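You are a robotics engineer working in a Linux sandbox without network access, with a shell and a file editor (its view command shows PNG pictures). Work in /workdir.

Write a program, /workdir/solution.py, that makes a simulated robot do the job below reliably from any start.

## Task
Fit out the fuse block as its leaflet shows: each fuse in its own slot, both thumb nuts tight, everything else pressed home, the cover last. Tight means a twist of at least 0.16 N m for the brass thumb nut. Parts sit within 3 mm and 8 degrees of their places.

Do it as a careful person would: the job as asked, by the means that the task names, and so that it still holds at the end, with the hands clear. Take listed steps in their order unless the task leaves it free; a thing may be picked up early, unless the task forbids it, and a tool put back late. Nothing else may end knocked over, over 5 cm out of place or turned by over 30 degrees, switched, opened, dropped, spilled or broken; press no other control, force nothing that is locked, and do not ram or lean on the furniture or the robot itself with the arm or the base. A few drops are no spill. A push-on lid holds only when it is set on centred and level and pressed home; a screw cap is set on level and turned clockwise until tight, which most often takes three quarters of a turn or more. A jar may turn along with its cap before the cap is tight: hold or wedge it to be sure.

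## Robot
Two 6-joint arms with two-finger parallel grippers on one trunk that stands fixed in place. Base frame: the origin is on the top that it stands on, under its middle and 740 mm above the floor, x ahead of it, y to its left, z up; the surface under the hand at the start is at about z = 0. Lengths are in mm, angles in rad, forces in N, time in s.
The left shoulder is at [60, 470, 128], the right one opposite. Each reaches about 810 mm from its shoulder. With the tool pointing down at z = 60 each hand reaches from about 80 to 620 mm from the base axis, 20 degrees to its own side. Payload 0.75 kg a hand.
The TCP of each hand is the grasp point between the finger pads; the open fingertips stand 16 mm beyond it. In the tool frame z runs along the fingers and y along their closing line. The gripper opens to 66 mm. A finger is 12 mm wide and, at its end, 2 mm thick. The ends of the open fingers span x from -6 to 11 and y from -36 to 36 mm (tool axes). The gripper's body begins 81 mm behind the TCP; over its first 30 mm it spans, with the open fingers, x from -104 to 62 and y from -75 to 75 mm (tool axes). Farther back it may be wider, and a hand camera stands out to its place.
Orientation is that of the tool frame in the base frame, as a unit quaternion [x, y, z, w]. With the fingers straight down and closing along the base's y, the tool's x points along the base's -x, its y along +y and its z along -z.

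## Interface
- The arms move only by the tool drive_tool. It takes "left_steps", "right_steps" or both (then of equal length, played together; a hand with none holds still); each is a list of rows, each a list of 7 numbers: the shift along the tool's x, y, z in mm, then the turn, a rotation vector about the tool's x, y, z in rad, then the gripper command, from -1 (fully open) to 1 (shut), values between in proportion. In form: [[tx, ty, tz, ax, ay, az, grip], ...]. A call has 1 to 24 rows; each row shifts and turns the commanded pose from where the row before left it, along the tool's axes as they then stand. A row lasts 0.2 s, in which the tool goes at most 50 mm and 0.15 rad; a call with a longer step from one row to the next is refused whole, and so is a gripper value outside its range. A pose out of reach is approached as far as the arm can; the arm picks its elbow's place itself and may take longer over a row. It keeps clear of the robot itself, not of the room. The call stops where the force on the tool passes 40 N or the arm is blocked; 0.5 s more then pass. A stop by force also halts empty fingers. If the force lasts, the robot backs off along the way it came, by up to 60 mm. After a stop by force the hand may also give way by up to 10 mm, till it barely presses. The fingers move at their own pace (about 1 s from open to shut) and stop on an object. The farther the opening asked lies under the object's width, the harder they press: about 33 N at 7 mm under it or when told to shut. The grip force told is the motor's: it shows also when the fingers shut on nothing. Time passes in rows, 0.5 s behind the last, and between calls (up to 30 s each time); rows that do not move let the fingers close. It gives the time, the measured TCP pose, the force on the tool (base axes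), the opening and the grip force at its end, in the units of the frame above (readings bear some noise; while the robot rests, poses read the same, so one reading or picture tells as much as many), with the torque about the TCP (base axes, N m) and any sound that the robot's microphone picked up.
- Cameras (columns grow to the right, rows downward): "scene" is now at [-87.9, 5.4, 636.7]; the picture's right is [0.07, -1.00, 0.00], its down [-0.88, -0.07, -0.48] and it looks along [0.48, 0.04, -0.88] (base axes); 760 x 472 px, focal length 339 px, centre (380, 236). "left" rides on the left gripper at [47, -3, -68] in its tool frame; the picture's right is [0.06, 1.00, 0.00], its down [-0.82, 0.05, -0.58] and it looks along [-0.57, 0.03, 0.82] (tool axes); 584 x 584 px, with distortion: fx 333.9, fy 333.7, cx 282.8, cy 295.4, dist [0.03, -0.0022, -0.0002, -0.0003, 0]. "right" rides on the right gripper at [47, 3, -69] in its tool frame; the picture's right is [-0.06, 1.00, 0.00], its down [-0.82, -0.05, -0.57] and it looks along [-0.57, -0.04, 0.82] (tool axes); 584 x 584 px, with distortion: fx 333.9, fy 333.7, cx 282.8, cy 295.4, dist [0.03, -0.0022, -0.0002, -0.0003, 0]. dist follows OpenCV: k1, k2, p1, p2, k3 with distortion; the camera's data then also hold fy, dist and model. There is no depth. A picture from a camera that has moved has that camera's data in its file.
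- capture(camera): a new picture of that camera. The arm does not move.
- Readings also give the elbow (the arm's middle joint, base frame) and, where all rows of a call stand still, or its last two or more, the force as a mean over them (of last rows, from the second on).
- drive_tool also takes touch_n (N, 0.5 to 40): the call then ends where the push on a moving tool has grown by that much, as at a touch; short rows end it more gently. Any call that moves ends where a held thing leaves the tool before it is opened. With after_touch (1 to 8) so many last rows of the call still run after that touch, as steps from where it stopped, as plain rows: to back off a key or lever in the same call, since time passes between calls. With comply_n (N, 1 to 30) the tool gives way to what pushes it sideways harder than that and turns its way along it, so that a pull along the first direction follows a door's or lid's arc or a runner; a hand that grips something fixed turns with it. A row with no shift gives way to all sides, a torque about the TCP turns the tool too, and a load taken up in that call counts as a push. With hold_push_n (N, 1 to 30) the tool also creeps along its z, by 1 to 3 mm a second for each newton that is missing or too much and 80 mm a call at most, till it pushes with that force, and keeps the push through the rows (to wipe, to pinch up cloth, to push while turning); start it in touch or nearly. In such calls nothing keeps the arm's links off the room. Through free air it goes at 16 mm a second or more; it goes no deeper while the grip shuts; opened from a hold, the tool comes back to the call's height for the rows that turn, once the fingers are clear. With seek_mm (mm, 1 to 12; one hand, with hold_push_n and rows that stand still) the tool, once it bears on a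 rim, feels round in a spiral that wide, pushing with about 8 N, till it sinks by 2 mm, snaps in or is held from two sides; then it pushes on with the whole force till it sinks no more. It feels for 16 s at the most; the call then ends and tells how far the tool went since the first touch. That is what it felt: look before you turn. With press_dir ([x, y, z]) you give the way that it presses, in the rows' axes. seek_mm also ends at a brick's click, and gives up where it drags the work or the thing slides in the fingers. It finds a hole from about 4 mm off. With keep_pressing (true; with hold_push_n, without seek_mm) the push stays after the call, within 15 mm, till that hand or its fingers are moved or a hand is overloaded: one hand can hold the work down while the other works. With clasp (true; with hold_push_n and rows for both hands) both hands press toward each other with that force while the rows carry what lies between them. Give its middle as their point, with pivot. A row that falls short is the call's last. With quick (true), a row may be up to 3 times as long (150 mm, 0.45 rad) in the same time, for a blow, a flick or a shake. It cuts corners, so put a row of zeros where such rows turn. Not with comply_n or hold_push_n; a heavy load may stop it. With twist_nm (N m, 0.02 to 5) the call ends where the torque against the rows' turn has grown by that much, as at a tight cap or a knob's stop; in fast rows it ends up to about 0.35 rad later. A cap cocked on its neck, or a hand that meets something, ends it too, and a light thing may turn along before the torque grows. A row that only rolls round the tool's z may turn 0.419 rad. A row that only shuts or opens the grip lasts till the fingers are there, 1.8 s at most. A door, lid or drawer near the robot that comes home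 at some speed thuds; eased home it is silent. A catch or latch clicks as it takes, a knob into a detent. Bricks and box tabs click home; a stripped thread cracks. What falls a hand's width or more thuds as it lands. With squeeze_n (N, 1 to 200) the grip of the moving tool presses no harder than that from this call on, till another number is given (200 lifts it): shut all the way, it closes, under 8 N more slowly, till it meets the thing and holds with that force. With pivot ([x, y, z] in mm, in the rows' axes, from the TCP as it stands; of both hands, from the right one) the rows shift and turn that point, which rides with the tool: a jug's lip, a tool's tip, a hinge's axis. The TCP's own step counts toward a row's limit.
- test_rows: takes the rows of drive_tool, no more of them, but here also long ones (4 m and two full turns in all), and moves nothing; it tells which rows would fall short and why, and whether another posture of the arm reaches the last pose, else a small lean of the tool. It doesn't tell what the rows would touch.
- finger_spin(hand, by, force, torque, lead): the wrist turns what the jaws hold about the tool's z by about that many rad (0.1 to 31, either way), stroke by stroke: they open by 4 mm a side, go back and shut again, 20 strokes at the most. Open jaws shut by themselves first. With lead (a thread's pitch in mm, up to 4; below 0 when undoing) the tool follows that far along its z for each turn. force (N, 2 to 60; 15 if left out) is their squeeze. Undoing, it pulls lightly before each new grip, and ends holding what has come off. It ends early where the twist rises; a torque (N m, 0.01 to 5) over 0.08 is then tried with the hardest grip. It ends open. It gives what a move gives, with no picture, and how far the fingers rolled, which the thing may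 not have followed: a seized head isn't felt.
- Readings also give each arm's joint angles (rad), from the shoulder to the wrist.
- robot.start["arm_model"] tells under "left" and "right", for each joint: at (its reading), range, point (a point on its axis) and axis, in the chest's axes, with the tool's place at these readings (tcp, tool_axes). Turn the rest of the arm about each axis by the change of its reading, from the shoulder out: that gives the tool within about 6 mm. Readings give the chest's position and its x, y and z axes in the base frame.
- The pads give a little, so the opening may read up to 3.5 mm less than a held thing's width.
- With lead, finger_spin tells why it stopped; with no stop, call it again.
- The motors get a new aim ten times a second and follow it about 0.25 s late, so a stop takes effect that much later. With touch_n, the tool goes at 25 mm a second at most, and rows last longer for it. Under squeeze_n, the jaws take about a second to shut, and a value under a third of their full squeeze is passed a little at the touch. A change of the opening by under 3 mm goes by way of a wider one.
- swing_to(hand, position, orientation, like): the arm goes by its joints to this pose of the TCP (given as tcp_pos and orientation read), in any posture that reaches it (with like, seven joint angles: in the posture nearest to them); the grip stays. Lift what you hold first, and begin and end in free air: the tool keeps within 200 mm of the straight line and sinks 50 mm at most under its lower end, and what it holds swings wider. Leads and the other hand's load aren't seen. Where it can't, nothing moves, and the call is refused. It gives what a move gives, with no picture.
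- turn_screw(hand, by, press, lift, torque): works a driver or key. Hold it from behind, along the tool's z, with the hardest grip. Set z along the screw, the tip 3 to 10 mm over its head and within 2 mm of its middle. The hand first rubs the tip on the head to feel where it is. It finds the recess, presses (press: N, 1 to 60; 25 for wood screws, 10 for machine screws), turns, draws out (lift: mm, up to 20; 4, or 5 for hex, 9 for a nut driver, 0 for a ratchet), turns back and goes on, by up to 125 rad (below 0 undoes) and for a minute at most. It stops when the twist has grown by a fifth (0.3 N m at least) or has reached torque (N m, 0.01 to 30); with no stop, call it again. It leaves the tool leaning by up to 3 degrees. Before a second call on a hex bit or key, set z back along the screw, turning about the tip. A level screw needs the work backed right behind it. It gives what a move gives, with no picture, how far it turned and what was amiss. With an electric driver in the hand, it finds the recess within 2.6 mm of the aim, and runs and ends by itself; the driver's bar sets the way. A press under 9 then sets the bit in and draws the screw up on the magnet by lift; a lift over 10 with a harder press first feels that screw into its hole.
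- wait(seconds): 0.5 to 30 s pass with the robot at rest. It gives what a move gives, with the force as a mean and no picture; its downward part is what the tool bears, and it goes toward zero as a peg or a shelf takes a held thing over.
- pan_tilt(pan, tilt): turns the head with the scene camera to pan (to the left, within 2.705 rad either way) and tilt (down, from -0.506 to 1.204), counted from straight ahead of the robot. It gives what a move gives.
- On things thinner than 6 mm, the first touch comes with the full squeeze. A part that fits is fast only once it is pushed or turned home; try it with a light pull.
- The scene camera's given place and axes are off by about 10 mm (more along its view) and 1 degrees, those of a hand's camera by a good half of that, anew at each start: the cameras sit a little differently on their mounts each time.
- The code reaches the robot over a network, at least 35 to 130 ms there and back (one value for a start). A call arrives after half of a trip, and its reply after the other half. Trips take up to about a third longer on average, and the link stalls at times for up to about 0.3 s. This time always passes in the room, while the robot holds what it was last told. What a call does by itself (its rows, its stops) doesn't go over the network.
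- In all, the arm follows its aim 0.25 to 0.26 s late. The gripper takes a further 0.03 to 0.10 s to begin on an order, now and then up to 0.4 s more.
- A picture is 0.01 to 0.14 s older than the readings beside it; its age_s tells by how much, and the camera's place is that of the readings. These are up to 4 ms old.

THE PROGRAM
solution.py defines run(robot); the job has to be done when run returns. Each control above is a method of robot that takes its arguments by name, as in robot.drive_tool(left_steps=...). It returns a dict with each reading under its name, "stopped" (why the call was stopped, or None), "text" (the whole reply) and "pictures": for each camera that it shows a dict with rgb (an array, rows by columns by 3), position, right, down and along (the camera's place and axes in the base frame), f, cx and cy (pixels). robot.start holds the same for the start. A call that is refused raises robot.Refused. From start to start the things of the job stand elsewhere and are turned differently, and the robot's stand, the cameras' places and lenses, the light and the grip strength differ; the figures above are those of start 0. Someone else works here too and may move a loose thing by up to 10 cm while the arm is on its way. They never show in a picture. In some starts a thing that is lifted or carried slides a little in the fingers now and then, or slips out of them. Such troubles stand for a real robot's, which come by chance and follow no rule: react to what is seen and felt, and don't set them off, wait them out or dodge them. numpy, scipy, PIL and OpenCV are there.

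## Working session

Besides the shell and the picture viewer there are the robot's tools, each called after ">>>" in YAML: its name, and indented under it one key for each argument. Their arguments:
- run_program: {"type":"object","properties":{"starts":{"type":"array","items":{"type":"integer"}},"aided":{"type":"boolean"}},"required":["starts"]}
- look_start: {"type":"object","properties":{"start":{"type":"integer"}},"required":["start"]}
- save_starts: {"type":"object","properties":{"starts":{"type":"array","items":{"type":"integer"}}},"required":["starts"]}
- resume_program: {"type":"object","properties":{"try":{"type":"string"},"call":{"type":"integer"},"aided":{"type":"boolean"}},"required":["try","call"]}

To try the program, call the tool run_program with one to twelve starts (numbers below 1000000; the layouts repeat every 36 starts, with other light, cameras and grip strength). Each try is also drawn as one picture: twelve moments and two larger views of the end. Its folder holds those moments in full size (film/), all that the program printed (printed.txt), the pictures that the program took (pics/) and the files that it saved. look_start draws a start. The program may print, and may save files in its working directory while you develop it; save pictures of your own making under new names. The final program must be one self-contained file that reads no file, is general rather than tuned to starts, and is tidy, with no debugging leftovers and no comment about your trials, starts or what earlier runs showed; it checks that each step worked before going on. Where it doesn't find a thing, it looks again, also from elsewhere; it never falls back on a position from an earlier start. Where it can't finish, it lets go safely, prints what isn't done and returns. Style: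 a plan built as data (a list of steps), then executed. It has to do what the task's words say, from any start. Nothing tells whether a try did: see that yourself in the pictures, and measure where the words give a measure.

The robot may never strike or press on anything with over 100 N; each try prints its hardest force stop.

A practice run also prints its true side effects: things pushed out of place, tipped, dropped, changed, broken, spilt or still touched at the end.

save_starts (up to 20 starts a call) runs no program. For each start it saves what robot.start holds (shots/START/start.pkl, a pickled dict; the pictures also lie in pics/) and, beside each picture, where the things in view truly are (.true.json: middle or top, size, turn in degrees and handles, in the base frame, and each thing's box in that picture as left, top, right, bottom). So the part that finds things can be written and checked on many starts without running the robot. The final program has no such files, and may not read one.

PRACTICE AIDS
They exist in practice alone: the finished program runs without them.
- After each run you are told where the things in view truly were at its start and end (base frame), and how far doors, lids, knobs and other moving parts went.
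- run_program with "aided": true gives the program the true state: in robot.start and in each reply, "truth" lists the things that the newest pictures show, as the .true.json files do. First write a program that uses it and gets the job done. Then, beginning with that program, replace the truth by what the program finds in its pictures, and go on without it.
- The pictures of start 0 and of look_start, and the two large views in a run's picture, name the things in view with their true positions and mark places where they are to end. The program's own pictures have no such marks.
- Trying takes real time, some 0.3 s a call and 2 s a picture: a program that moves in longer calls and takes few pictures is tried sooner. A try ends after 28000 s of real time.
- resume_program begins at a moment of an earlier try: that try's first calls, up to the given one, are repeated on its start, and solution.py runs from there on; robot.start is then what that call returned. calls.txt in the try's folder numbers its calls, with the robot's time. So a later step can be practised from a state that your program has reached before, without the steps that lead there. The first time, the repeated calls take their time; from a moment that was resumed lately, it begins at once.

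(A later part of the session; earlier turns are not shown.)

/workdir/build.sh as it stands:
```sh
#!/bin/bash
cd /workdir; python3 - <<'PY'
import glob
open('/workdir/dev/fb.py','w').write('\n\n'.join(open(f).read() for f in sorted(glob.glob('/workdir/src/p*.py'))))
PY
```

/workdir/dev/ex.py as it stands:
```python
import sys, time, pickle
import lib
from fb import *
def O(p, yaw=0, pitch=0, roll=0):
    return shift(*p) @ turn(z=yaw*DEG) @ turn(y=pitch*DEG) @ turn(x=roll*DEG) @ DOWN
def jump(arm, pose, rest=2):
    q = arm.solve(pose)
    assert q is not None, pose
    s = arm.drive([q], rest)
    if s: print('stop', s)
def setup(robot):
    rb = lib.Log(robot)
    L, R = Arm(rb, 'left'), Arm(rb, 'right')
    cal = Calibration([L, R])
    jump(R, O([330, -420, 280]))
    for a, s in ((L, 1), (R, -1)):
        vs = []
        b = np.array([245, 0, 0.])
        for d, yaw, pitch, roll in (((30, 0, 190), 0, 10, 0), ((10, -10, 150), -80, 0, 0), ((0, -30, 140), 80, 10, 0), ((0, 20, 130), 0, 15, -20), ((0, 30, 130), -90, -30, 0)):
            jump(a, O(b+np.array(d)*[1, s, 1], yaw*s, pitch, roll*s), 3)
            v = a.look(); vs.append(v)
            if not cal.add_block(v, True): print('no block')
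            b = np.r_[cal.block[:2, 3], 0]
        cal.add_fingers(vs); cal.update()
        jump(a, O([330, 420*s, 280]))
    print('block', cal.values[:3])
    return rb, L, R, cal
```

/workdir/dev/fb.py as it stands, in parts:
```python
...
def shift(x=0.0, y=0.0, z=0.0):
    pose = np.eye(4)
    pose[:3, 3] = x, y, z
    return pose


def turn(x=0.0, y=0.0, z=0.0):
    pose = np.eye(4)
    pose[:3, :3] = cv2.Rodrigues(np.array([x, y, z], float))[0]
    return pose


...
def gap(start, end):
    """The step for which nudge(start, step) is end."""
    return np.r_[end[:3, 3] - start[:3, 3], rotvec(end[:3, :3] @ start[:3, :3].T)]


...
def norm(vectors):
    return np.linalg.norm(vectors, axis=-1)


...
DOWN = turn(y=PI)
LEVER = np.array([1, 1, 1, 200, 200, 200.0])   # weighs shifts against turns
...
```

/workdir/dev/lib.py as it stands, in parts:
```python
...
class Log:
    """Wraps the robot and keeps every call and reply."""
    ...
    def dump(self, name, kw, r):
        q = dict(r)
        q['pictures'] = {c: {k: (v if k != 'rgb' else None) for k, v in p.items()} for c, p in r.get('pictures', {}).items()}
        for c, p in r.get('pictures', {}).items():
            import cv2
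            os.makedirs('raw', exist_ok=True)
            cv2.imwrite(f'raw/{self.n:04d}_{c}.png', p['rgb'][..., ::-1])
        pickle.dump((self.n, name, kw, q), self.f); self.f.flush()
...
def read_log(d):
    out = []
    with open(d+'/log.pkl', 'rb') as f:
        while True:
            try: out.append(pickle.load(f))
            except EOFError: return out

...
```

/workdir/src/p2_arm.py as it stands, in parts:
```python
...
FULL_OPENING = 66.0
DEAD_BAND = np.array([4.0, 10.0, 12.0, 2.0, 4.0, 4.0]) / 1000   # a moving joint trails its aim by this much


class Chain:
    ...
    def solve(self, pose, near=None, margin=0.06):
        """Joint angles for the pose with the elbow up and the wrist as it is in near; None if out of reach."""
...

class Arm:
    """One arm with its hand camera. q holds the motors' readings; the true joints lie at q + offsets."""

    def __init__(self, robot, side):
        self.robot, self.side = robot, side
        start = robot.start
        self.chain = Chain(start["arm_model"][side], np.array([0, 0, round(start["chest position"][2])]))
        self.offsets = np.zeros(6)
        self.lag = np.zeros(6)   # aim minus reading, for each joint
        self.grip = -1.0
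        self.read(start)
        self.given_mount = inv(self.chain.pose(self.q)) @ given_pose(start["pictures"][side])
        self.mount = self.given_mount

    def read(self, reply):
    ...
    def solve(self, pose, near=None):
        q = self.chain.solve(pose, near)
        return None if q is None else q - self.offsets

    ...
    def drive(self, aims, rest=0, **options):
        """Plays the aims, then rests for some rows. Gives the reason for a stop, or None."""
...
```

```bash
cd /workdir; cat > dev/a9.py <<'E'
import lib, pickle, numpy as np
for d in ('007_start0','007_start3'):
    try: data,press=pickle.load(open(f'/workdir/runs/{d}/id.pkl','rb'))
    except Exception as e: print(d,e); continue
    for k,(side,aim,new,qa,qb,qc) in enumerate(data[:32]):
        print(k%16,side[0],'want',np.round((new-qa)*1e3).astype(int),'lag1',np.round((new-qb)*1e3,1),'creep',np.round((qc-qb)*1e3,1))
E
cd dev; python3 a9.py
```

```text
0 l want [ 11  38 -21 -33  45  18] lag1 [  6.9   7.7 -16.1   3.7   8.8   6.6] creep [ 1.4  2.4 -1.  -1.1  2.9  1.7]
1 l want [ -3   3 -21  12   6   1] lag1 [ -3.4   4.1 -21.5  11.8   9.7  -0.1] creep [-0.   0.1 -0.9 -0.   0.1 -0. ]
2 l want [-28 -26 -25  35  21  20] lag1 [ -2.1 -21.9 -15.3   9.8   2.4   4.7] creep [-0.  -0.3 -1.2 -0.   0.5 -0. ]
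3 l want [ 23 -35 -19  34  10  13] lag1 [  4.1 -19.4 -15.2   5.9   9.7   4.8] creep [-0.1 -0.9  0.4  0.4 -0.9 -0.1]
4 l want [-13 -47  -6  -8 -73 -54] lag1 [ -5.2 -22.4  -7.1   8.6   5.   -7.1] creep [ 0.3 -0.2 -0.6 -1.2  0.   0.3]
5 l want [  2 -11  -3   0  14 -13] lag1 [  1.6 -12.   -1.7   6.7   3.1  -7.8] creep [ 0.2 -0.2  0.   0.   0.2  0.1]
6 l want [36 -5 17 13 -6  9] lag1 [-1.7 -5.3 11.7 10.6 -2.5  1.2] creep [ 0.2  0.1  0.7 -0.1 -0.3  0.1]
7 l want [ 1  4 -9 14 12 -2] lag1 [ 1.7  4.  -8.9  8.9  3.6 -1.5] creep [ 0.1  0.2 -0.7  0.  -0.   0.1]
8 l want [-52  49  -8  33  16 -33] lag1 [ -3.7  -2.1   2.8   9.   -4.7 -10.8] creep [-0.1  0.3 -0.8  0.1 -0.  -0.4]
9 l want [ 7  6 -4  9  1 -5] lag1 [ 1.   1.4  2.6  9.1 -6.7 -3.6] creep [ 0.7  0.4 -1.1 -1.4  0.2  0.6]
10 l want [ 40 -22   1 -24  30 -33] lag1 [  2.7 -22.    3.7   6.2  -1.1  -8.7] creep [-0.  -0.4 -0.3  0.   0.4  0. ]
11 l want [  1 -14  19  11 -12 -27] lag1 [  1.4 -13.4  16.3   9.9  -6.8 -10.6] creep [-0.1 -0.7  1.5 -0.  -0.7 -0.1]
12 l want [ 29 -32 -18  17 -33 101] lag1 [  2.1 -25.    0.2   7.3  -0.3   0.8] creep [-0.  -0.9  0.2  0.4 -1.3 -0.1]
13 l want [ 20 -42 -30  14  32 -11] lag1 [  1.9 -19.7 -13.4   9.3   2.2  -6.5] creep [-0.2 -1.4  0.3  0.4 -0.1 -0.2]
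14 l want [-106   21   11  -18  -33   -4] lag1 [-2.7  0.8 -0.8  3.8 -0.8 -3.7] creep [-0.2 -0.   0.7  0.4 -2.1 -0.2]
15 l want [ -2 -13 -15  21   1  -4] lag1 [ -2.3 -13.1  -4.2   7.   -0.9  -4.4] creep [-0.  -0.8  0.8  0.5 -1.9 -0.1]
0 l want [ 10 -27   5  37   3 -54] lag1 [  1.6 -12.1   4.9  15.3   1.5  -8.7] creep [ 0.2 -0.3  0.1  0.   0.1  0.1]
1 l want [-13 -10 -21  15  12 -12] lag1 [ -4.6  -9.  -10.1  11.8   0.2  -6.3] creep [-0.6 -0.5 -0.4  2.2  0.5 -0.1]
2 l want [-24   9  44  17  40  38] lag1 [-2.6  3.6 10.   1.   0.1 11.5] creep [-0.5  0.6  0.2  0.1  1.6 -1.1]
3 l want [-22  13   3 -13   6  28] lag1 [-3.1  4.   2.7 12.1  1.5 -7.5] creep [ 0.1 -0.   0.4  3.3 -1.3 -2.7]
4 l want [ 51  -8 -40  89 -38 -61] lag1 [ -5.7  -8.6  -0.3  34.7   0.2 -33.9] creep [-0.4 -0.2 -0.9  2.2  1.5 -1.1]
5 l want [  6 -41   1  13  12 -31] lag1 [  1.  -14.1   2.1  27.6   1.  -27. ] creep [-0.2  0.3 -1.3 -1.5  2.4 -0.2]
6 l want [ -9 -19  86  23 -73  17] lag1 [ -7.8 -13.   13.2  20.1  -0.3 -11.4] creep [-0.1 -1.4  1.2  0.  -0.  -0. ]
7 l want [ -2 -19   9  13  -2 -25] lag1 [ -1.2 -13.1   9.    7.6  -3.1  -3. ] creep [-0.  -0.4  0.7 -0.   0.  -0.1]
8 l want [-37  21 -54 -45  22  23] lag1 [ -3.8   8.8 -13.2  -5.4   3.3  10.4] creep [-0.2  0.3 -0.9 -0.   0.1  0.1]
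9 l want [-17   0  -8  -1  -2 -14] lag1 [-3.9 -0.4 -7.8  7.  -0.6 -7.1] creep [ 0.1 -0.1 -0.4 -0.   0.1  0.2]
10 l want [ 35  23 -44  24  -8 -39] lag1 [ 2.5  6.7 -9.2  7.9 -2.2 -5.9] creep [ 0.5  0.3 -0.7  0.1 -0.5  0.2]
11 l want [-16  14 -13  12  -6  -7] lag1 [-2.7  6.  -9.6 -4.2 -4.9  8.6] creep [ -0.3   0.5  -3.2 -26.1  -4.5  22.3]
12 l want [ 11 -32  61 -19  -1  23] lag1 [  1.6 -19.5  15.2   5.4   2.    3.5] creep [ 0.3 -0.7  1.2  0.2 -0.5 -0.1]
13 l want [  2 -35  14   5  13  -7] lag1 [ -0.3 -13.5  10.6  18.4   6.8 -18.8] creep [ 0.2 -0.8  1.   0.1 -0.2 -0. ]
14 l want [-27  36 -85 126   1 -32] lag1 [ -6.2   3.8   0.8  26.1  -4.1 -23.8] creep [-0.3  0.3 -1.1  0.   0.4  0.1]
15 l want [ -9   9  -9  31  -2 -32] lag1 [ -8.8   6.1  -1.3  31.3   0.3 -30.1] creep [ 0.3  0.1 -0.3  2.5 -1.5 -1.5]
007_start3 [Errno 2] No such file or directory: '/workdir/runs/007_start3/id.pkl'
```

```bash
cd /workdir; python3 - <<'E'
s=open('src/p2_arm.py').read()
s=s.replace('''DEAD_BAND = np.array([4.0, 10.0, 12.0, 2.0, 4.0, 4.0]) / 1000   # a moving joint trails its aim by this much
''','''DEAD_BAND = np.array([3.0, 11.0, 13.0, 2.0, 3.5, 5.0]) / 1000   # a moving joint trails its aim by about this much
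''')
s=s.replace('''class Arm:
''','''class Slack:
    """Learns how far each joint trails its aim: by its sag, and by its dead band in the direction of travel."""

    def __init__(self):
        self.values = np.c_[np.zeros(6), DEAD_BAND]
        self.forget()

    def forget(self):
        self.values = np.c_[np.zeros(6), DEAD_BAND]
        self.covariance = np.array([np.diag([0.006, 0.3 * band]) ** 2 for band in DEAD_BAND])

    def lag(self, direction):
        return self.values[:, 0] + direction * self.values[:, 1]

    def learn(self, direction, moved, lag):
        for j in np.flatnonzero(direction):
            row = np.array([1, direction[j]])
            stuck = moved[j] * direction[j] < 0.0004
            miss = lag[j] + 0.001 * stuck * direction[j] - row @ self.values[j]
            self.covariance[j] += np.diag([0.0007, 0.0005]) ** 2
            gain = self.covariance[j] @ row / (row @ self.covariance[j] @ row + 0.0007 ** 2)
            self.values[j] += gain * miss
            self.covariance[j] -= np.outer(gain, row @ self.covariance[j])


class Arm:
''')
s=s.replace('''        self.grip = -1.0
''','''        self.slack = Slack()
        self.grip = -1.0
''')
s+='''
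    def swing(self, q):
        """Goes to the joint angles by the joints, which also makes the commanded pose known."""
        pose = self.chain.pose(q)
        self.read(self.robot.swing_to(hand=self.side, position=pose[:3, 3].tolist(),
                                      orientation=Rotation.from_matrix(pose[:3, :3]).as_quat().tolist(),
                                      like=np.insert(q, 2, 0).tolist()))
        self.lag = q - self.q
        self.slack.forget()

    def ease(self, goal, speed=20.0, learn=True, **options):
        """One slow move to the joint angles, leading each joint by its slack."""
        before, way = self.q, goal - self.q
        direction = np.sign(way) * (np.abs(way) > 0.0005)
        lead = self.slack.lag(direction)
        count = int(np.clip(norm(gap(self.pose(), self.pose(goal)) * LEVER) / (0.2 * speed) + 1.5, 1, 20))
        stop = self.drive([before + lead + way * i / count for i in range(count + 1)], **options)
        if learn and not stop:
            self.slack.learn(direction, self.q - before, self.lag)
        return stop
'''
open('src/p2_arm.py','w').write(s)
E
./build.sh
cat > solution.py <<'E'
import sys; sys.path.insert(0, '/workdir/dev')
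from ex import *
def run(robot):
    rb = lib.Log(robot)
    L, R = Arm(rb, 'left'), Arm(rb, 'right')
    f=open('out.txt','w')
    def P(*a): print(*a,file=f,flush=True)
    R.swing(R.solve(O([330,-420,280])))
    a=L
    for T in (O([245,0,70]), O([245,30,70],-90,-45), O([150,250,60],40), O([450,300,60],-60), O([260,-70,70])):
        t=a.reply['clock']; a.swing(a.solve(shift(z=40)@T)); P('swing',round(a.reply['clock']-t,1),a.reply['stopped'],a.lag*1e3, a.q)
        for d in ((0,0,12),(0,0,6),(0,0,6),(0,0,6),(0,0,6),(0,0,0),(2,0,0),(2,0,0),(2,0,0),(0,2,0),(0,2,0),(0,2,0),(0,0,10),(0,0,10),(0,0,10)):
            G=shift(*d)@T; t=a.reply['clock']
            goal=a.solve(G,a.q); way=goal-a.q
            a.ease(goal)
            P(d,round(a.reply['clock']-t,1),'err',gap(G,a.pose())[:3],'way',np.round(way*1e3,1),'miss',np.round((a.q-goal)*1e3,1),'lag',np.round(a.lag*1e3,1))
        a.drive([],10); P('rest',gap(G,a.pose())[:3])
        P(a.slack.values.T*1e3)
E
```

```text
(no output)
```

>>> run_program:
  starts: [1]

```text
start 1: the program crashed; ended at 96 s after 69 calls; force stops 0; side effects: none; picture: runs/008_start1/film.png
truly, at the start (base frame, mm): main fuse strip middle [468.0, -80.0, 7.0], turned -6.0 degrees; orange fuse middle [247.0, 457.0, 3.0], turned -141.0 degrees; red fuse middle [318.0, 101.0, 3.0], turned 153.0 degrees; blue fuse middle [421.0, -13.0, 3.0], turned 53.0 degrees; yellow fuse middle [439.0, 136.0, 3.0], turned 15.0 degrees; white fuse middle [123.0, -17.0, 3.0], turned -25.0 degrees; green fuse middle [212.0, 146.0, 3.0], turned 125.0 degrees; black relay middle [468.0, 87.0, 18.0], turned -148.0 degrees; black relay middle [96.0, 286.0, 18.0], turned 174.0 degrees; silver flasher can middle [110.0, 197.0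, 22.0], turned -72.0 degrees; brass thumb nut middle [235.0, -359.0, 7.0], turned -9.0 degrees; red stud boot middle [136.0, -314.0, 7.0], turned -174.0 degrees; brass thumb nut middle [468.0, -447.0, 7.0], turned -72.0 degrees; red stud boot middle [499.0, -304.0, 7.0], turned 37.0 degrees; clear cover middle [397.0, -304.0, 48.0], turned -100.0 degrees; fuse rest middle [320.0, 255.0, 7.0], turned -90.0 degrees
truly, at the end (base frame, mm): main fuse strip middle [468.0, -80.0, 7.0], turned -6.0 degrees; orange fuse middle [247.0, 457.0, 3.0], turned -141.0 degrees; red fuse middle [318.0, 101.0, 3.0], turned 153.0 degrees; blue fuse middle [421.0, -13.0, 3.0], turned 53.0 degrees; yellow fuse middle [439.0, 136.0, 3.0], turned 15.0 degrees; white fuse middle [123.0, -17.0, 3.0], turned -25.0 degrees; green fuse middle [212.0, 146.0, 3.0], turned 125.0 degrees; black relay middle [468.0, 87.0, 18.0], turned -148.0 degrees; black relay middle [96.0, 286.0, 18.0], turned 174.0 degrees; silver flasher can middle [110.0, 197.0, 22.0], turned -72.0 degrees; brass thumb nut middle [235.0, -359.0, 7.0], turned -9.0 degrees; red stud boot middle [136.0, -314.0, 7.0], turned -174.0 degrees; brass thumb nut middle [468.0, -447.0, 7.0], turned -72.0 degrees; red stud boot middle [499.0, -304.0, 7.0], turned 37.0 degrees; clear cover middle [397.0, -304.0, 48.0], turned -100.0 degrees; fuse rest middle [320.0, 255.0, 7.0], turned -90.0 degrees
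Traceback (most recent call last):
  File "solution.py", line 11, in run
    t=a.reply['clock']; a.swing(a.solve(shift(z=40)@T)); P('swing',round(a.reply['clock']-t,1),a.reply['stopped'],a.lag*1e3, a.q)
                        ~~~~~~~^^^^^^^^^^^^^^^^^^^^^^^^
  File "/workdir/dev/fb.py", line 237, in swing
    pose = self.chain.pose(q)
  File "/workdir/dev/fb.py", line 112, in pose
    return self.frames(q)[-1]
           ~~~~~~~~~~~^^^
  File "/workdir/dev/fb.py", line 103, in frames
    steps = (shift(*self.shoulder) @ turn(z=self.sense * q[0]), turn(y=q[1]), shift(*UPPER_ARM) @ turn(y=q[2]),
                                                         ~^^^
TypeError: 'NoneType' object is not subscriptable
```

```bash
cd /workdir; cat runs/008_start1/out.txt | sed 's/  */ /g'
```

```text
swing 2.4 None [-0.15 -9.34 1.71 -5.46 -5.58 8.68] [1.2 0.56 1.16 0.01 1.43 1.19]
(0, 0, 12) 2.2 err [ -1.49 3.78 -16.3 ] way [ -0.1 10.5 62.7 -5.5 -86.4 8.7] miss [ 0.4 23.8 14.9 -1.1 -6.4 0.5] lag [ -0.4 -12.8 -1.9 -0.9 2.9 4.5]
(0, 0, 6) 1.6 err [-0.41 -0.37 -5.22] way [ -0.4 -18.6 -3.4 1.1 -10.3 -0.5] miss [-0. 15.3 -8.6 2.7 6.5 -6.7] lag [ 0. -38.8 -10.4 0.3 -3.6 1.3]
(0, 0, 6) 1.3 err [-0.3 -0.51 1.11] way [ 0. -15.3 8.6 -2.7 -6.5 6.7] miss [ 0.3 -2.3 0.1 1.6 -1.4 -0. ] lag [ -0.3 -36.3 -1.8 -3. -0.4 4.9]
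(0, 0, 6) 1.0 err [-0.99 1.89 0.31] way [-0.3 2.3 -0.1 -1.6 1.4 0. ] miss [ 0.5 -3.2 4.5 -0.1 5.3 0.4] lag [ -0.5 -9.2 -10.7 -2.6 1.8 2.5]
(0, 0, 6) 1.2 err [-0.4 1.41 -1.51] way [-0.5 3.2 -4.5 0.1 -5.3 -0.4] miss [ 0.7 1. 3.4 -2.6 2.4 5.3] lag [ -3.7 -9.9 -13.9 1.5 -3.5 -2.4]
(0, 0, 0) 1.2 err [-0.08 -0.09 1.1 ] way [ -0.7 4.5 7.6 2.6 -19. -5.3] miss [ 0.2 0.5 -4.7 -0.1 6. 5.3] lag [ -4.9 -10.1 2.5 0.5 -9. -4.4]
(2, 0, 0) 1.2 err [-0.31 -0.39 -0.88] way [-3.9 2.2 -0. 0.1 -4. -9. ] miss [ 0.8 1.8 -0.1 0. -1.6 4.5] lag [ -5.7 -11.8 -5.5 -1.1 -5.6 -8.6]
(2, 0, 0) 1.0 err [-0.3 1.02 -0.59] way [-0.8 -1.8 0.1 -0. 1.6 -4.5] miss [-0.2 1.4 -0.3 0. 5.4 1.2] lag [ -5.2 -38.6 -5.2 -1.1 -4.2 -8.5]
(2, 0, 0) 1.0 err [ 1.09 0.53 -0.3 ] way [ 0.2 -1.4 0.3 -0. -5.4 -1.2] miss [-0.6 1.1 -0.8 -4.6 1.3 -1.7] lag [ -1.5 -39.5 -4.8 3.5 -7.8 -6.4]
(0, 2, 0) 1.2 err [ 2.32 -1.02 1.91] way [ 2.9 -10.5 17.3 4.6 -8.3 3.9] miss [-1.8 -0.8 -5.2 -4.5 -1.6 7.1] lag [ 2.9 -39.1 6.7 5. -5.9 -3.7]
(0, 2, 0) 1.2 err [ 0.12 1. -1.9 ] way [ 1.8 0.8 5.2 4.5 1.6 -7.1] miss [-1.3 -0.9 8.1 1. -6.6 -4.2] lag [ 4.2 -10.6 -3. 3.3 3.2 -3.3]
(0, 2, 0) 1.2 err [-0.02 2.03 -1.81] way [ 1.3 0.9 -8.1 -1. 6.6 4.2] miss [-2.1 -0.6 7.3 1.6 -0.5 -6.1] lag [ 5.8 -9.3 -20.6 -3.4 3.5 3.7]
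(0, 0, 10) 1.6 err [0.59 0.73 2.01] way [ 3.5 -1.8 -37.6 -1.6 33.1 7.6] miss [-0.8 -7.5 6.2 -2.1 -4.1 -4.8] lag [ 6.7 -31.4 -25.8 -1.9 7.5 8. ]
(0, 0, 10) 1.1 err [-0.89 -1.21 2.02] way [ 0.8 7.5 -6.2 2.1 4.1 4.8] miss [ 1.2 -0.5 -6. 3.3 4.1 0.4] lag [ 5.2 -7.4 -18. 0.4 2.1 6.1]
(0, 0, 10) 1.2 err [ 0.11 -0.5 -1.7 ] way [-1.2 0.5 6. -3.3 -4.1 -0.4] miss [ 0.9 -0.3 6.4 -2. -11. 2.7] lag [-5.4 -7.2 -7.3 -0.9 5.4 -0.8]
rest [ 0.12 0.1 -2.39]
[[ -0.39 -19.45 -13.48 -0.07 4.23 1.87]
 [ 5.83 12.86 6.98 1.3 0.04 4.4 ]]
swing 2.6 None [ -6.97 -26.77 -2.01 2.05 -1.58 -6.18] [ 1.02 0.17 2.02 0.96 0.47 -1.32]
(0, 0, 12) 1.8 err [ -3.6 4.32 -13.71] way [ -7. 29. 32.5 165.2 -47.1 -187. ] miss [ 3.3 19.3 10.1 -20.2 -0.2 12.1] lag [ -6.3 -8.3 2.9 22.2 -3.3 -17.1]
(0, 0, 6) 1.6 err [ 0.89 -0.21 -1.21] way [ -3.3 -6.4 -3.8 59.3 -7.7 -54.9] miss [ -3.1 4.9 -1.4 10.6 3. -12.5] lag [ -3.2 -26.1 -15.6 11.4 -6.2 -4.4]
(0, 0, 6) 1.0 err [ 0.99 1.39 -2.05] way [ 3.1 -4.9 1.4 -10.6 -3. 12.5] miss [ -2.7 1.8 6.2 16.6 -4.8 -15.1] lag [ 3.9 -27.8 -3.2 -3.7 -0.6 14.5]
(0, 0, 6) 1.1 err [ 0.39 1.59 -1.49] way [ 2.7 -1.8 -6.2 -16.6 4.8 15.1] miss [-2.9 0.1 5.6 9.3 -0.7 -2. ] lag [ 6.5 -27.4 -21.8 -12. 4.6 16.8]
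(0, 0, 6) 1.2 err [-1.13 0.3 -0.49] way [ 2.9 -0.1 -5.6 -9.3 0.7 2. ] miss [ 1.2 -0.2 1.1 -3.9 2.1 7.6] lag [ 5.2 -17.6 -21.8 -5.4 2.4 8.7]
(0, 0, 0) 1.2 err [ 0.2 -0.82 2.29] way [ -1.2 13.5 4.8 44.3 -9.3 -51.7] miss [-1. -2.4 -4.1 -5.1 5.3 7.2] lag [ -2.4 -6. 1.3 17. -7.7 -15.8]
(2, 0, 0) 1.2 err [-0.68 -1.9 1.59] way [-3.8 5.1 -0.1 1.7 -1.3 -7. ] miss [ 4.5 -1.3 0.5 20.5 -6.7 -22.4] lag [ -7.1 -5. -10.6 -4.2 -0.2 7.5]
(2, 0, 0) 1.2 err [-0.16 0.6 -0.59] way [ -4.5 1.3 -0.5 -20.5 6.7 22.4] miss [-1.7 0.7 0.3 -3.3 4.1 3.4] lag [ -4.8 -6.1 -10.5 -6.4 -0.5 10.8]
(2, 0, 0) 1.0 err [ 0.31 0.41 -0.7 ] way [ 1.7 -0.7 -0.3 3.3 -4.1 -3.4] miss [-0.3 0.9 -0.8 -9. -0.3 13.7] lag [ 5.4 -28. -9.4 11.3 -2.3 -13.1]
(0, 2, 0) 1.2 err [ 0.8 -0.31 0.69] way [ 2.2 -8.1 11.8 17.4 -2.4 -21.5] miss [-1.5 0.1 -2.7 -3.2 1.7 2.7] lag [ 6.9 -28.9 3.3 13.3 -4.1 -13.7]
(0, 2, 0) 1.0 err [-0.4 0.91 -0.81] way [ 1.5 -0.1 2.7 3.2 -1.7 -2.7] miss [-0.3 -0.5 3. -0.4 0. -5.7] lag [ 6.7 -16.9 -0.5 12.7 -3.6 -7.2]
(0, 2, 0) 1.1 err [ 1.11 -0.29 0.43] way [ 0.3 0.5 -3. 0.4 -0. 5.7] miss [-0.4 0.2 -2.3 -5.1 -2.7 14.4] lag [ 1.2 -6.3 -18.8 8.9 0.9 -4.2]
(0, 0, 10) 1.5 err [-0.8 0.22 0.79] way [ 3.4 -17.7 -14.5 -66.6 13.8 66.1] miss [ 3.4 -4.1 1.7 -9.8 -4.2 3. ] lag [ 3.2 -24.8 -20.9 4.8 4.1 -5.3]
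(0, 0, 10) 1.2 err [-0.5 -2. 0.9] way [-3.4 4.1 -1.7 9.8 4.2 -3. ] miss [ 1.7 2.2 -2.3 19.3 0.1 -17.1] lag [ -7.4 -7.9 -18. -5.8 3.4 6.3]
(0, 0, 10) 1.3 err [ 1.4 2.13 -1.78] way [ -1.7 -2.2 2.3 -19.3 -0.1 17.1] miss [-6.7 1.8 1.6 -5.2 6.1 -6.7] lag [ -0.5 -27.7 -0.8 6.3 -6. 4.1]
rest [ 1.48 2.13 -1.61]
[[ 1.39 -17.52 -9.71 2.14 0.13 3.53]
 [ 3.9 9.83 9.17 -3.11 3.32 -0.82]]
swing 3.3 None [ 6.08 -15.14 -0.74 -6.09 1.53 11.15] [ 1.18 -0.28 2.33 0.01 1.11 1.87]
(0, 0, 12) 2.2 err [-1.21 4.02 -5.82] way [ 6.1 39. 57.2 -6.1 -110.5 11.2] miss [-2.9 16. 8.3 1.7 1.2 0.1] lag [ 5.9 -5. 4.7 -3.7 -4.7 4.9]
(0, 0, 6) 1.3 err [-0.07 -0.11 -0.11] way [ 2.9 -2.7 3.1 -1.7 -25.8 -0.1] miss [ 2.7 -3.5 3.8 -3.2 -6.2 1.8] lag [ 3.2 -16. 1.1 -0.4 1.6 -1.8]
(0, 0, 6) 1.1 err [-0.36 -0.31 0.07] way [-2.7 3.5 -3.8 3.2 6.2 -1.8] miss [ 2.3 0.3 -0.6 -0.6 0.2 -2.8] lag [ -3.7 -5.1 -16.7 2.4 4.7 -2.2]
(0, 0, 6) 0.9 err [-0.72 0.99 -1.11] way [-2.3 -0.3 0.6 0.6 -0.2 2.8] miss [ 1.6 1.2 3.3 -0.6 -0.5 8.9] lag [ -6.1 -11.8 -1.2 2.9 2.8 -3.8]
(0, 0, 6) 1.2 err [-0.38 1.31 0.42] way [-1.6 -1.2 -3.3 0.6 0.5 -8.9] miss [-2.9 -4. 2.1 3.2 4.1 -1.1] lag [ -2.7 -12.1 -19.2 0.2 0.6 -2.3]
(0, 0, 0) 1.4 err [ 0.3 -0. 1. ] way [ 2.9 17.9 8.8 -3.2 -28.9 1.1] miss [-1.9 -3.1 -1.1 1.1 2.5 -5.3] lag [ 6. -1.5 0.4 -2.8 -3.4 3.4]
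(2, 0, 0) 1.2 err [-0.8 -1.48 0.98] way [-5.8 5.6 -1.4 -1.1 -2.6 -2.5] miss [ 5.2 -3. -1.1 0.4 -2.3 0.7] lag [ -8.6 0.9 -17.5 -3.1 -0.6 -2.3]
(2, 0, 0) 1.2 err [ 0.2 0.91 -0.8 ] way [-5.2 3. 1.1 -0.4 2.3 -0.7] miss [-3.9 2.1 1.2 2.4 0.8 -3.2] lag [-3.6 -2.1 -0.9 -3.3 1.2 1. ]
(2, 0, 0) 1.0 err [0.9 0.89 0.48] way [ 3.9 -2.1 -1.2 -2.4 -0.8 3.2] miss [-2. -1.6 -0.4 -4.2 3.7 -3.7] lag [ 7.9 -10.8 -17.5 1.3 -5.2 7.3]
(0, 2, 0) 1.2 err [ 0.01 -0.62 -0.48] way [ 6.6 -7.1 8.9 4.2 -3.5 8.2] miss [ 1.7 1. 1. -1.1 -5.2 -0.3] lag [ 5.8 -12. -1.7 3. 0. 7.8]
(0, 2, 0) 0.9 err [ 0.32 -0.7 -0.4 ] way [-1.7 -1. -1. 1.1 5.2 0.3] miss [-1.1 0.8 0.8 1.5 -5.7 3.6] lag [ -3.7 -12.5 -18.6 1.3 7.4 0.6]
(0, 2, 0) 1.0 err [-0.15 -0.77 0.98] way [ 1.1 -0.8 -0.8 -1.5 5.7 -3.6] miss [ 2. 0.8 -4.7 -0.2 5.3 5.5] lag [ 4.5 -13.7 -14.5 0. 2. -4.9]
(0, 0, 10) 1.4 err [-0.41 0.99 -0.59] way [ 1.2 -17.4 -19.7 0.2 35.8 -2.3] miss [ 0.2 1.8 0.6 -0.3 3.7 0.2] lag [ 4.7 -16. -16.5 1.2 -0.1 -5. ]
(0, 0, 10) 1.0 err [ 0.09 -0.31 0.4 ] way [-0.2 -1.8 -0.6 0.3 -3.7 -0.2] miss [ 0.2 -1. -0.7 -0.1 -0.1 0.2] lag [ 0. -14.5 -15.6 1. -2.4 0.9]
(0, 0, 10) 1.0 err [-0.29 -0.08 0.29] way [-0.2 1. 0.7 0.1 0.1 -0.2] miss [ 0.4 0.2 -1.4 1.2 2.6 1.5] lag [-0.1 -2.6 0.6 -0.3 -3.3 -0.5]
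rest [-0.58 0.02 0.02]
[[ 0.28 -8.69 -7.17 0.91 -0.71 1.02]
 [ 4.48 6.08 8.48 0.9 1.73 5.97]]
swing 2.6 None [ -6.53 -5.03 -19.21 0.7 2.27 -6.56] [ 0.42 0.29 1.64 -0. 1.23 -0.63]
(0, 0, 12) 2.0 err [ -5.71 -0.2 -10.38] way [ -6.5 29. 29.3 0.7 -80.2 -6.6] miss [ 5.8 19.5 8.1 0.2 6.7 1.2] lag [ -8.8 -8.5 4.9 1.8 -10.2 -6.2]
(0, 0, 6) 1.4 err [-1.22 2.41 -5.69] way [ -5.8 -11.3 1.2 -0.2 -24.1 -1.2] miss [-4.2 11.3 3.4 0.2 1.2 -7.3] lag [ -4.5 -32.5 1.6 -0.4 -11.3 1.1]
(0, 0, 6) 1.4 err [2.88 1.2 1.1 ] way [ 4.2 -11.3 -3.4 -0.2 -1.2 7.3] miss [-3.9 -1.4 -1.8 -3.2 -7.5 6.3] lag [ 3.2 -31.9 -15.3 3. -3.4 0.5]
(0, 0, 6) 1.2 err [-2.06 0.98 -2.77] way [ 3.9 1.4 1.8 3.2 7.5 -6.3] miss [ 0.9 -2. 13.4 -2.4 -10. 6.3] lag [ 3. -6.2 -10.8 4.3 9. -7.5]
(0, 0, 6) 1.2 err [-2.66 0.22 -1.58] way [ -0.9 2. -13.4 2.4 10. -6.3] miss [ 2. -0. 5.9 0.1 2.9 2.9] lag [ -7.5 -5.6 -22.7 3.5 6.4 -9.9]
(0, 0, 0) 1.2 err [ 1.91 -0.89 0.91] way [ -2. 8.5 2.9 -0.1 -20.3 -2.9] miss [-0.2 0.5 -4.1 0.9 -3.9 -2.5] lag [-7.8 -6.1 -4.6 0.3 -1.8 -6.4]
(2, 0, 0) 1.2 err [0.33 0.29 0.9 ] way [-1.6 4.9 -4.4 -0.9 7. 0.7] miss [-0.8 -1.4 -1.1 -0.4 1.3 -0.7] lag [ -7.1 -4.6 -19.8 -0.8 6.3 0.7]
(2, 0, 0) 1.1 err [ 0.09 0.31 -0.79] way [ 0.8 1.4 1.1 0.4 -1.3 0.7] miss [-0.7 3.4 -2.4 -0.2 3. -0.7] lag [ 3.8 -8.4 -2.1 1.5 -5.6 2.2]
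(2, 0, 0) 1.0 err [ 0.7 -0.39 1.5 ] way [ 0.7 -3.4 2.4 0.2 -3. 0.7] miss [ 0.9 -2.2 -2.1 -1.7 0.2 4.3] lag [ 3.7 -30.4 0.3 3.1 -6. -1.6]
(0, 2, 0) 1.2 err [ 0.51 -0.09 -0.1 ] way [-3.4 -5.6 14.4 1.7 -4.7 -6.7] miss [ 0. -0.9 1.8 -0.7 -5.2 -2.1] lag [ -7.3 -29.7 -1.5 4.2 -0.7 -5.5]
(0, 2, 0) 1.0 err [-0.32 -0.2 0.81] way [-0. 0.9 -1.8 0.7 5.2 2.1] miss [-0.9 -0.5 -2.2 3.8 5. -2.9] lag [ -0.8 -6.5 -17.1 0.3 2.1 2.8]
(0, 2, 0) 1.0 err [-0.22 -0.19 0.71] way [ 0.9 0.5 2.2 -3.8 -5. 2.9] miss [-0.8 -0.1 -2.5 3.5 4.8 -2.7] lag [ 4.8 -18.2 1.7 -4.9 -7.6 5.7]
(0, 0, 10) 1.4 err [ 0.21 0.98 -0.5 ] way [ 5.2 -11.5 -16.2 -3.5 25.5 7.1] miss [-1.8 1.4 -0.4 -1.1 1.2 1.6] lag [ 7.2 -31.3 -16.6 -4.1 0.9 4. ]
(0, 0, 10) 1.0 err [ 0.9 -2. 1.42] way [ 1.8 -1.4 0.4 1.1 -1.2 -1.6] miss [ 4. -2.8 -0.8 -1.2 -6. 2.5] lag [ 2.7 -28.2 -6.5 2.4 -1.5 -7.5]
(0, 0, 10) 1.2 err [-1.46 0.49 -1.98] way [-4. 2.8 0.8 1.2 6. -2.5] miss [ 0.3 0. 7.2 0. -4. -1.9] lag [-7.9 -6.3 -5.2 3. 6. -6.2]
rest [-1.78 0.9 -2.48]
[[ -1.99 -17.68 -10.64 -0.59 1.46 -1.1 ]
 [ 5.88 11.38 6.99 3.58 3.66 5.61]]
```

```bash
cd /workdir; cat > solution.py <<'E'
import sys; sys.path.insert(0, '/workdir/dev')
from ex import *
def run(robot):
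    rb = lib.Log(robot)
    L, R = Arm(rb, 'left'), Arm(rb, 'right')
    R.swing(R.solve(O([330,-420,280])))
    a=L; out=[]
    q0=a.solve(O([245,40,100])); a.swing(q0); aim=q0.copy()
    for j,step,n in ((5,1.5,14),(0,1.0,14),(4,1.0,14),(1,3,14),(2,3,14),(3,1,10)):
        for s in (1,-1):
            for i in range(n):
                aim=aim.copy(); aim[j]+=s*step/1e3
                a.drive([aim]); out.append((j,aim-q0,a.q-q0,a.reply['clock'],a.force))
    for i in range(15):
        a.drive([],1); out.append((-1,aim-q0,a.q-q0,a.reply['clock'],a.force))
    pickle.dump(out,open('id.pkl','wb'))
E
cat > dev/plot.py <<'E'
import numpy as np, cv2
def plot(name, panels, w=1200, h=170):
    ims=[]
    cols=[(255,0,0),(0,0,255),(0,150,0),(0,0,0),(200,0,200),(0,150,200)]
    for title,*ys in panels:
        im=np.full((h,w,3),255,np.uint8)
        lo=min(np.min(y) for y in ys); hi=max(np.max(y) for y in ys)+1e-9
        for y,c in zip(ys,cols):
            p=np.c_[np.linspace(40,w-5,len(y)),h-8-(np.array(y)-lo)/(hi-lo)*(h-16)]
            cv2.polylines(im,[np.int32(p*8)],False,c,1,cv2.LINE_AA,3)
            if len(y)<300:
                for q in p: cv2.circle(im,(int(q[0]),int(q[1])),1,c,-1)
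        cv2.putText(im,f'{hi:.1f} {title}',(0,12),0,.45,(0,0,0)); cv2.putText(im,f'{lo:.1f}',(0,h-4),0,.45,(0,0,0))
        im[-1]=0; ims.append(im)
    cv2.imwrite(f'/workdir/view/{name}.png',np.vstack(ims))
E
```

```text
(no output)
```

>>> run_program:
  starts: [1]

```text
start 1: the program ran to its end; ended at 141 s after 177 calls; force stops 0; side effects: none; picture: runs/009_start1/film.png
truly, at the start (base frame, mm): main fuse strip middle [468.0, -80.0, 7.0], turned -6.0 degrees; orange fuse middle [247.0, 457.0, 3.0], turned -141.0 degrees; red fuse middle [318.0, 101.0, 3.0], turned 153.0 degrees; blue fuse middle [421.0, -13.0, 3.0], turned 53.0 degrees; yellow fuse middle [439.0, 136.0, 3.0], turned 15.0 degrees; white fuse middle [123.0, -17.0, 3.0], turned -25.0 degrees; green fuse middle [212.0, 146.0, 3.0], turned 125.0 degrees; black relay middle [468.0, 87.0, 18.0], turned -148.0 degrees; black relay middle [96.0, 286.0, 18.0], turned 174.0 degrees; silver flasher can middle [110.0, 197.0, 22.0], turned -72.0 degrees; brass thumb nut middle [235.0, -359.0, 7.0], turned -9.0 degrees; red stud boot middle [136.0, -314.0, 7.0], turned -174.0 degrees; brass thumb nut middle [468.0, -447.0, 7.0], turned -72.0 degrees; red stud boot middle [499.0, -304.0, 7.0], turned 37.0 degrees; clear cover middle [397.0, -304.0, 48.0], turned -100.0 degrees; fuse rest middle [320.0, 255.0, 7.0], turned -90.0 degrees
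truly, at the end (base frame, mm): main fuse strip middle [468.0, -80.0, 7.0], turned -6.0 degrees; orange fuse middle [247.0, 457.0, 3.0], turned -141.0 degrees; red fuse middle [318.0, 101.0, 3.0], turned 153.0 degrees; blue fuse middle [421.0, -13.0, 3.0], turned 53.0 degrees; yellow fuse middle [439.0, 136.0, 3.0], turned 15.0 degrees; white fuse middle [123.0, -17.0, 3.0], turned -25.0 degrees; green fuse middle [212.0, 146.0, 3.0], turned 125.0 degrees; black relay middle [468.0, 87.0, 18.0], turned -148.0 degrees; black relay middle [96.0, 286.0, 18.0], turned 174.0 degrees; silver flasher can middle [110.0, 197.0, 22.0], turned -72.0 degrees; brass thumb nut middle [235.0, -359.0, 7.0], turned -9.0 degrees; red stud boot middle [136.0, -314.0, 7.0], turned -174.0 degrees; brass thumb nut middle [468.0, -447.0, 7.0], turned -72.0 degrees; red stud boot middle [499.0, -304.0, 7.0], turned 37.0 degrees; clear cover middle [397.0, -304.0, 48.0], turned -100.0 degrees; fuse rest middle [320.0, 255.0, 7.0], turned -90.0 degrees
```

```bash
cd /workdir/dev; python3 -c "
import pickle,numpy as np,glob
from plot import plot
o=pickle.load(open(sorted(glob.glob('/workdir/runs/009*/id.pkl'))[0],'rb'))
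A=np.array([x[1] for x in o])*1e3;Q=np.array([x[2] for x in o])*1e3
plot('a',[(f'j{j+1}',A[:,j],Q[:,j]) for j in range(6)])
"
```

```text
(no output)
```

View /workdir/view/a.png

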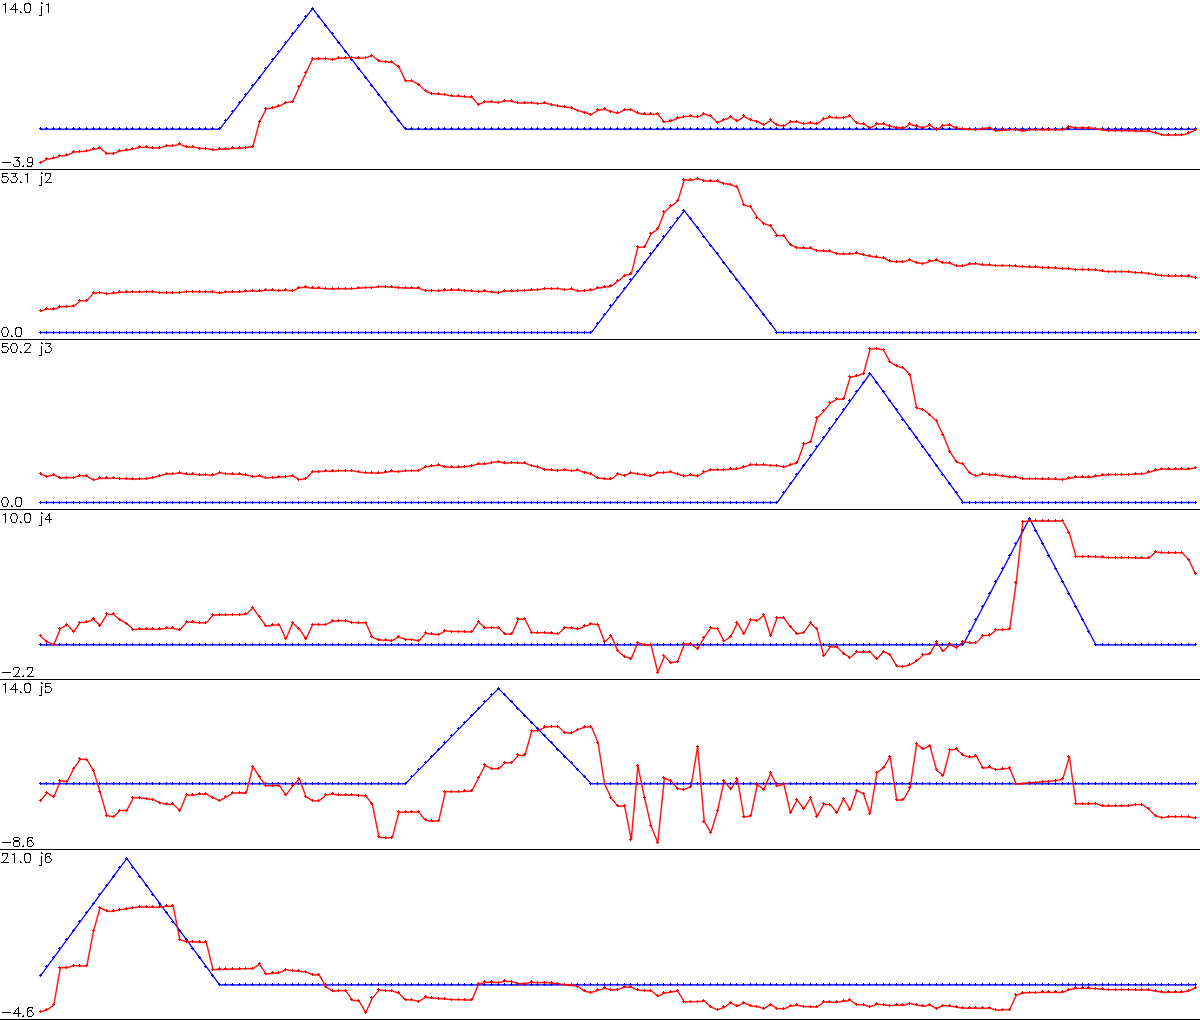

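```bash
cd /workdir/dev; python3 -c "
import pickle,numpy as np,glob,lib
from fb import *
from plot import plot
class R: pass
r=R(); r.start=pickle.load(open('/workdir/shots/1/start.pkl','rb')); a=Arm(r,'left')
q0=a.solve(shift(245,40,100)@DOWN)
o=pickle.load(open(sorted(glob.glob('/workdir/runs/009*/id.pkl'))[0],'rb'))
A=np.array([x[1] for x in o]);Q=np.array([x[2] for x in o])
P0=a.pose(q0); rot=turn(z=q0[0]*a.chain.sense)[:3,:3]
GA=np.array([gap(P0,a.pose(q0+x)) for x in A]); GQ=np.array([gap(P0,a.pose(q0+x)) for x in Q])
plot('a',[(n,(GA[:,:3]@rot)[:,j],(GQ[:,:3]@rot)[:,j]) for j,n in enumerate(('radial','tang','z'))]+[('force',*np.array([x[4] for x in o]).T)])
print(np.round(Q[84:112]*1e3,1)[:,[1,2,4]].T)
L=lib.read_log('/workdir/runs/009_start1')
for n,name,kw,rr in L[88:94]: print(rr['text'][:420])
"
```

```text
[[15.3 15.6 15.9 17.6 19.6 20.1 29.4 29.5 34.1 35.6 41.5 43.5 45.2 52.7 52.5 53.1 52.3 52.2 52.1 51.4 51.  50.1 44.  43.3 39.6 37.6 36.7 33.4]
 [ 7.9  7.7  7.6  9.2  8.8  9.7  9.3  9.   8.6  9.6  9.7 10.   9.2  8.6  9.   8.5  9.9 10.6 10.6 10.6 10.8 10.9 11.5 12.4 12.2 12.3 12.  12. ]
 [ 6.1 -0.  -2.1 -3.3 -3.3 -8.2  2.6 -2.1 -6.2 -8.6  0.8  0.4 -0.7 -0.9 -0.4  5.4 -5.6 -7.2 -4.   0.4 -0.8  0.7 -4.9 -4.7 -0.2 -0.8  1.5 -0.3]]
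clock: 70.6
left_tcp_pos: [242.9, 42.0, 90.5]
left_orientation: [0.001, 1.0, 0.011, -0.004]
left_contact_force: [-0.5, -0.4, 0.5]
left_torque: [0.01, 0.02, 0.1]
left_opening: 66.2
left_finger_force: 0.0
left_joint angles: [1.166, 0.442, 0.0, 1.412, 0.002, 1.311, 1.162]
left_elbow: [131.8, 302.2, 375.3]
right_tcp_pos: [330.0, -419.5, 275.3]
right_orientation: [-0.001, 1.0, -0.003, -0.009]
right_contact_force: [-0.7, 0
clock: 71.4
left_tcp_pos: [243.1, 41.6, 90.4]
left_orientation: [0.001, 1.0, 0.01, -0.004]
left_contact_force: [0.4, 1.1, 0.3]
left_torque: [0.02, 0.04, 0.0]
left_opening: 66.2
left_finger_force: 0.2
left_joint angles: [1.166, 0.442, 0.0, 1.412, 0.002, 1.309, 1.162]
left_elbow: [131.8, 302.2, 375.3]
right_tcp_pos: [330.0, -419.5, 275.3]
right_orientation: [-0.001, 1.0, -0.003, -0.009]
right_contact_force: [0.1, 0.5, 
clock: 72.2
left_tcp_pos: [243.3, 42.0, 89.1]
left_orientation: [0.001, 1.0, 0.011, -0.004]
left_contact_force: [-0.8, 1.3, 0.5]
left_torque: [-0.05, -0.01, -0.05]
left_opening: 66.2
left_finger_force: 0.0
left_joint angles: [1.166, 0.443, 0.0, 1.414, 0.0, 1.309, 1.162]
left_elbow: [131.6, 302.4, 375.0]
right_tcp_pos: [330.0, -419.5, 275.3]
right_orientation: [-0.001, 1.0, -0.003, -0.009]
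right_contact_force: [-0.1, 
clock: 73.0
left_tcp_pos: [243.2, 41.9, 88.3]
left_orientation: [0.001, 1.0, 0.012, -0.004]
left_contact_force: [-0.6, 1.0, 0.2]
left_torque: [-0.07, 0.02, 0.03]
left_opening: 66.2
left_finger_force: 0.0
left_joint angles: [1.166, 0.445, 0.0, 1.414, 0.0, 1.309, 1.162]
left_elbow: [131.6, 302.4, 375.0]
right_tcp_pos: [330.0, -419.5, 275.3]
right_orientation: [-0.001, 1.0, -0.003, -0.009]
right_contact_force: [-0.6, 0.
clock: 73.8
left_tcp_pos: [243.5, 41.3, 87.8]
left_orientation: [0.001, 1.0, 0.01, -0.003]
left_contact_force: [0.3, -0.2, 1.6]
left_torque: [0.0, 0.01, 0.0]
left_opening: 66.2
left_finger_force: 0.1
left_joint angles: [1.166, 0.447, 0.0, 1.414, 0.0, 1.304, 1.162]
left_elbow: [131.6, 302.4, 375.0]
right_tcp_pos: [330.0, -419.5, 275.3]
right_orientation: [-0.001, 1.0, -0.003, -0.009]
right_contact_force: [0.1, 0.4, 0.
clock: 74.5
left_tcp_pos: [242.5, 43.5, 83.7]
left_orientation: [0.001, 1.0, 0.019, -0.008]
left_contact_force: [-0.5, 1.2, 0.6]
left_torque: [0.08, 0.0, -0.02]
left_opening: 66.2
left_finger_force: 0.1
left_joint angles: [1.166, 0.456, 0.0, 1.414, 0.0, 1.314, 1.162]
left_elbow: [132.2, 299.3, 370.4]
right_tcp_pos: [330.0, -419.5, 275.3]
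right_orientation: [-0.001, 1.0, -0.003, -0.009]
right_contact_force: [0.0, 1.2,
```

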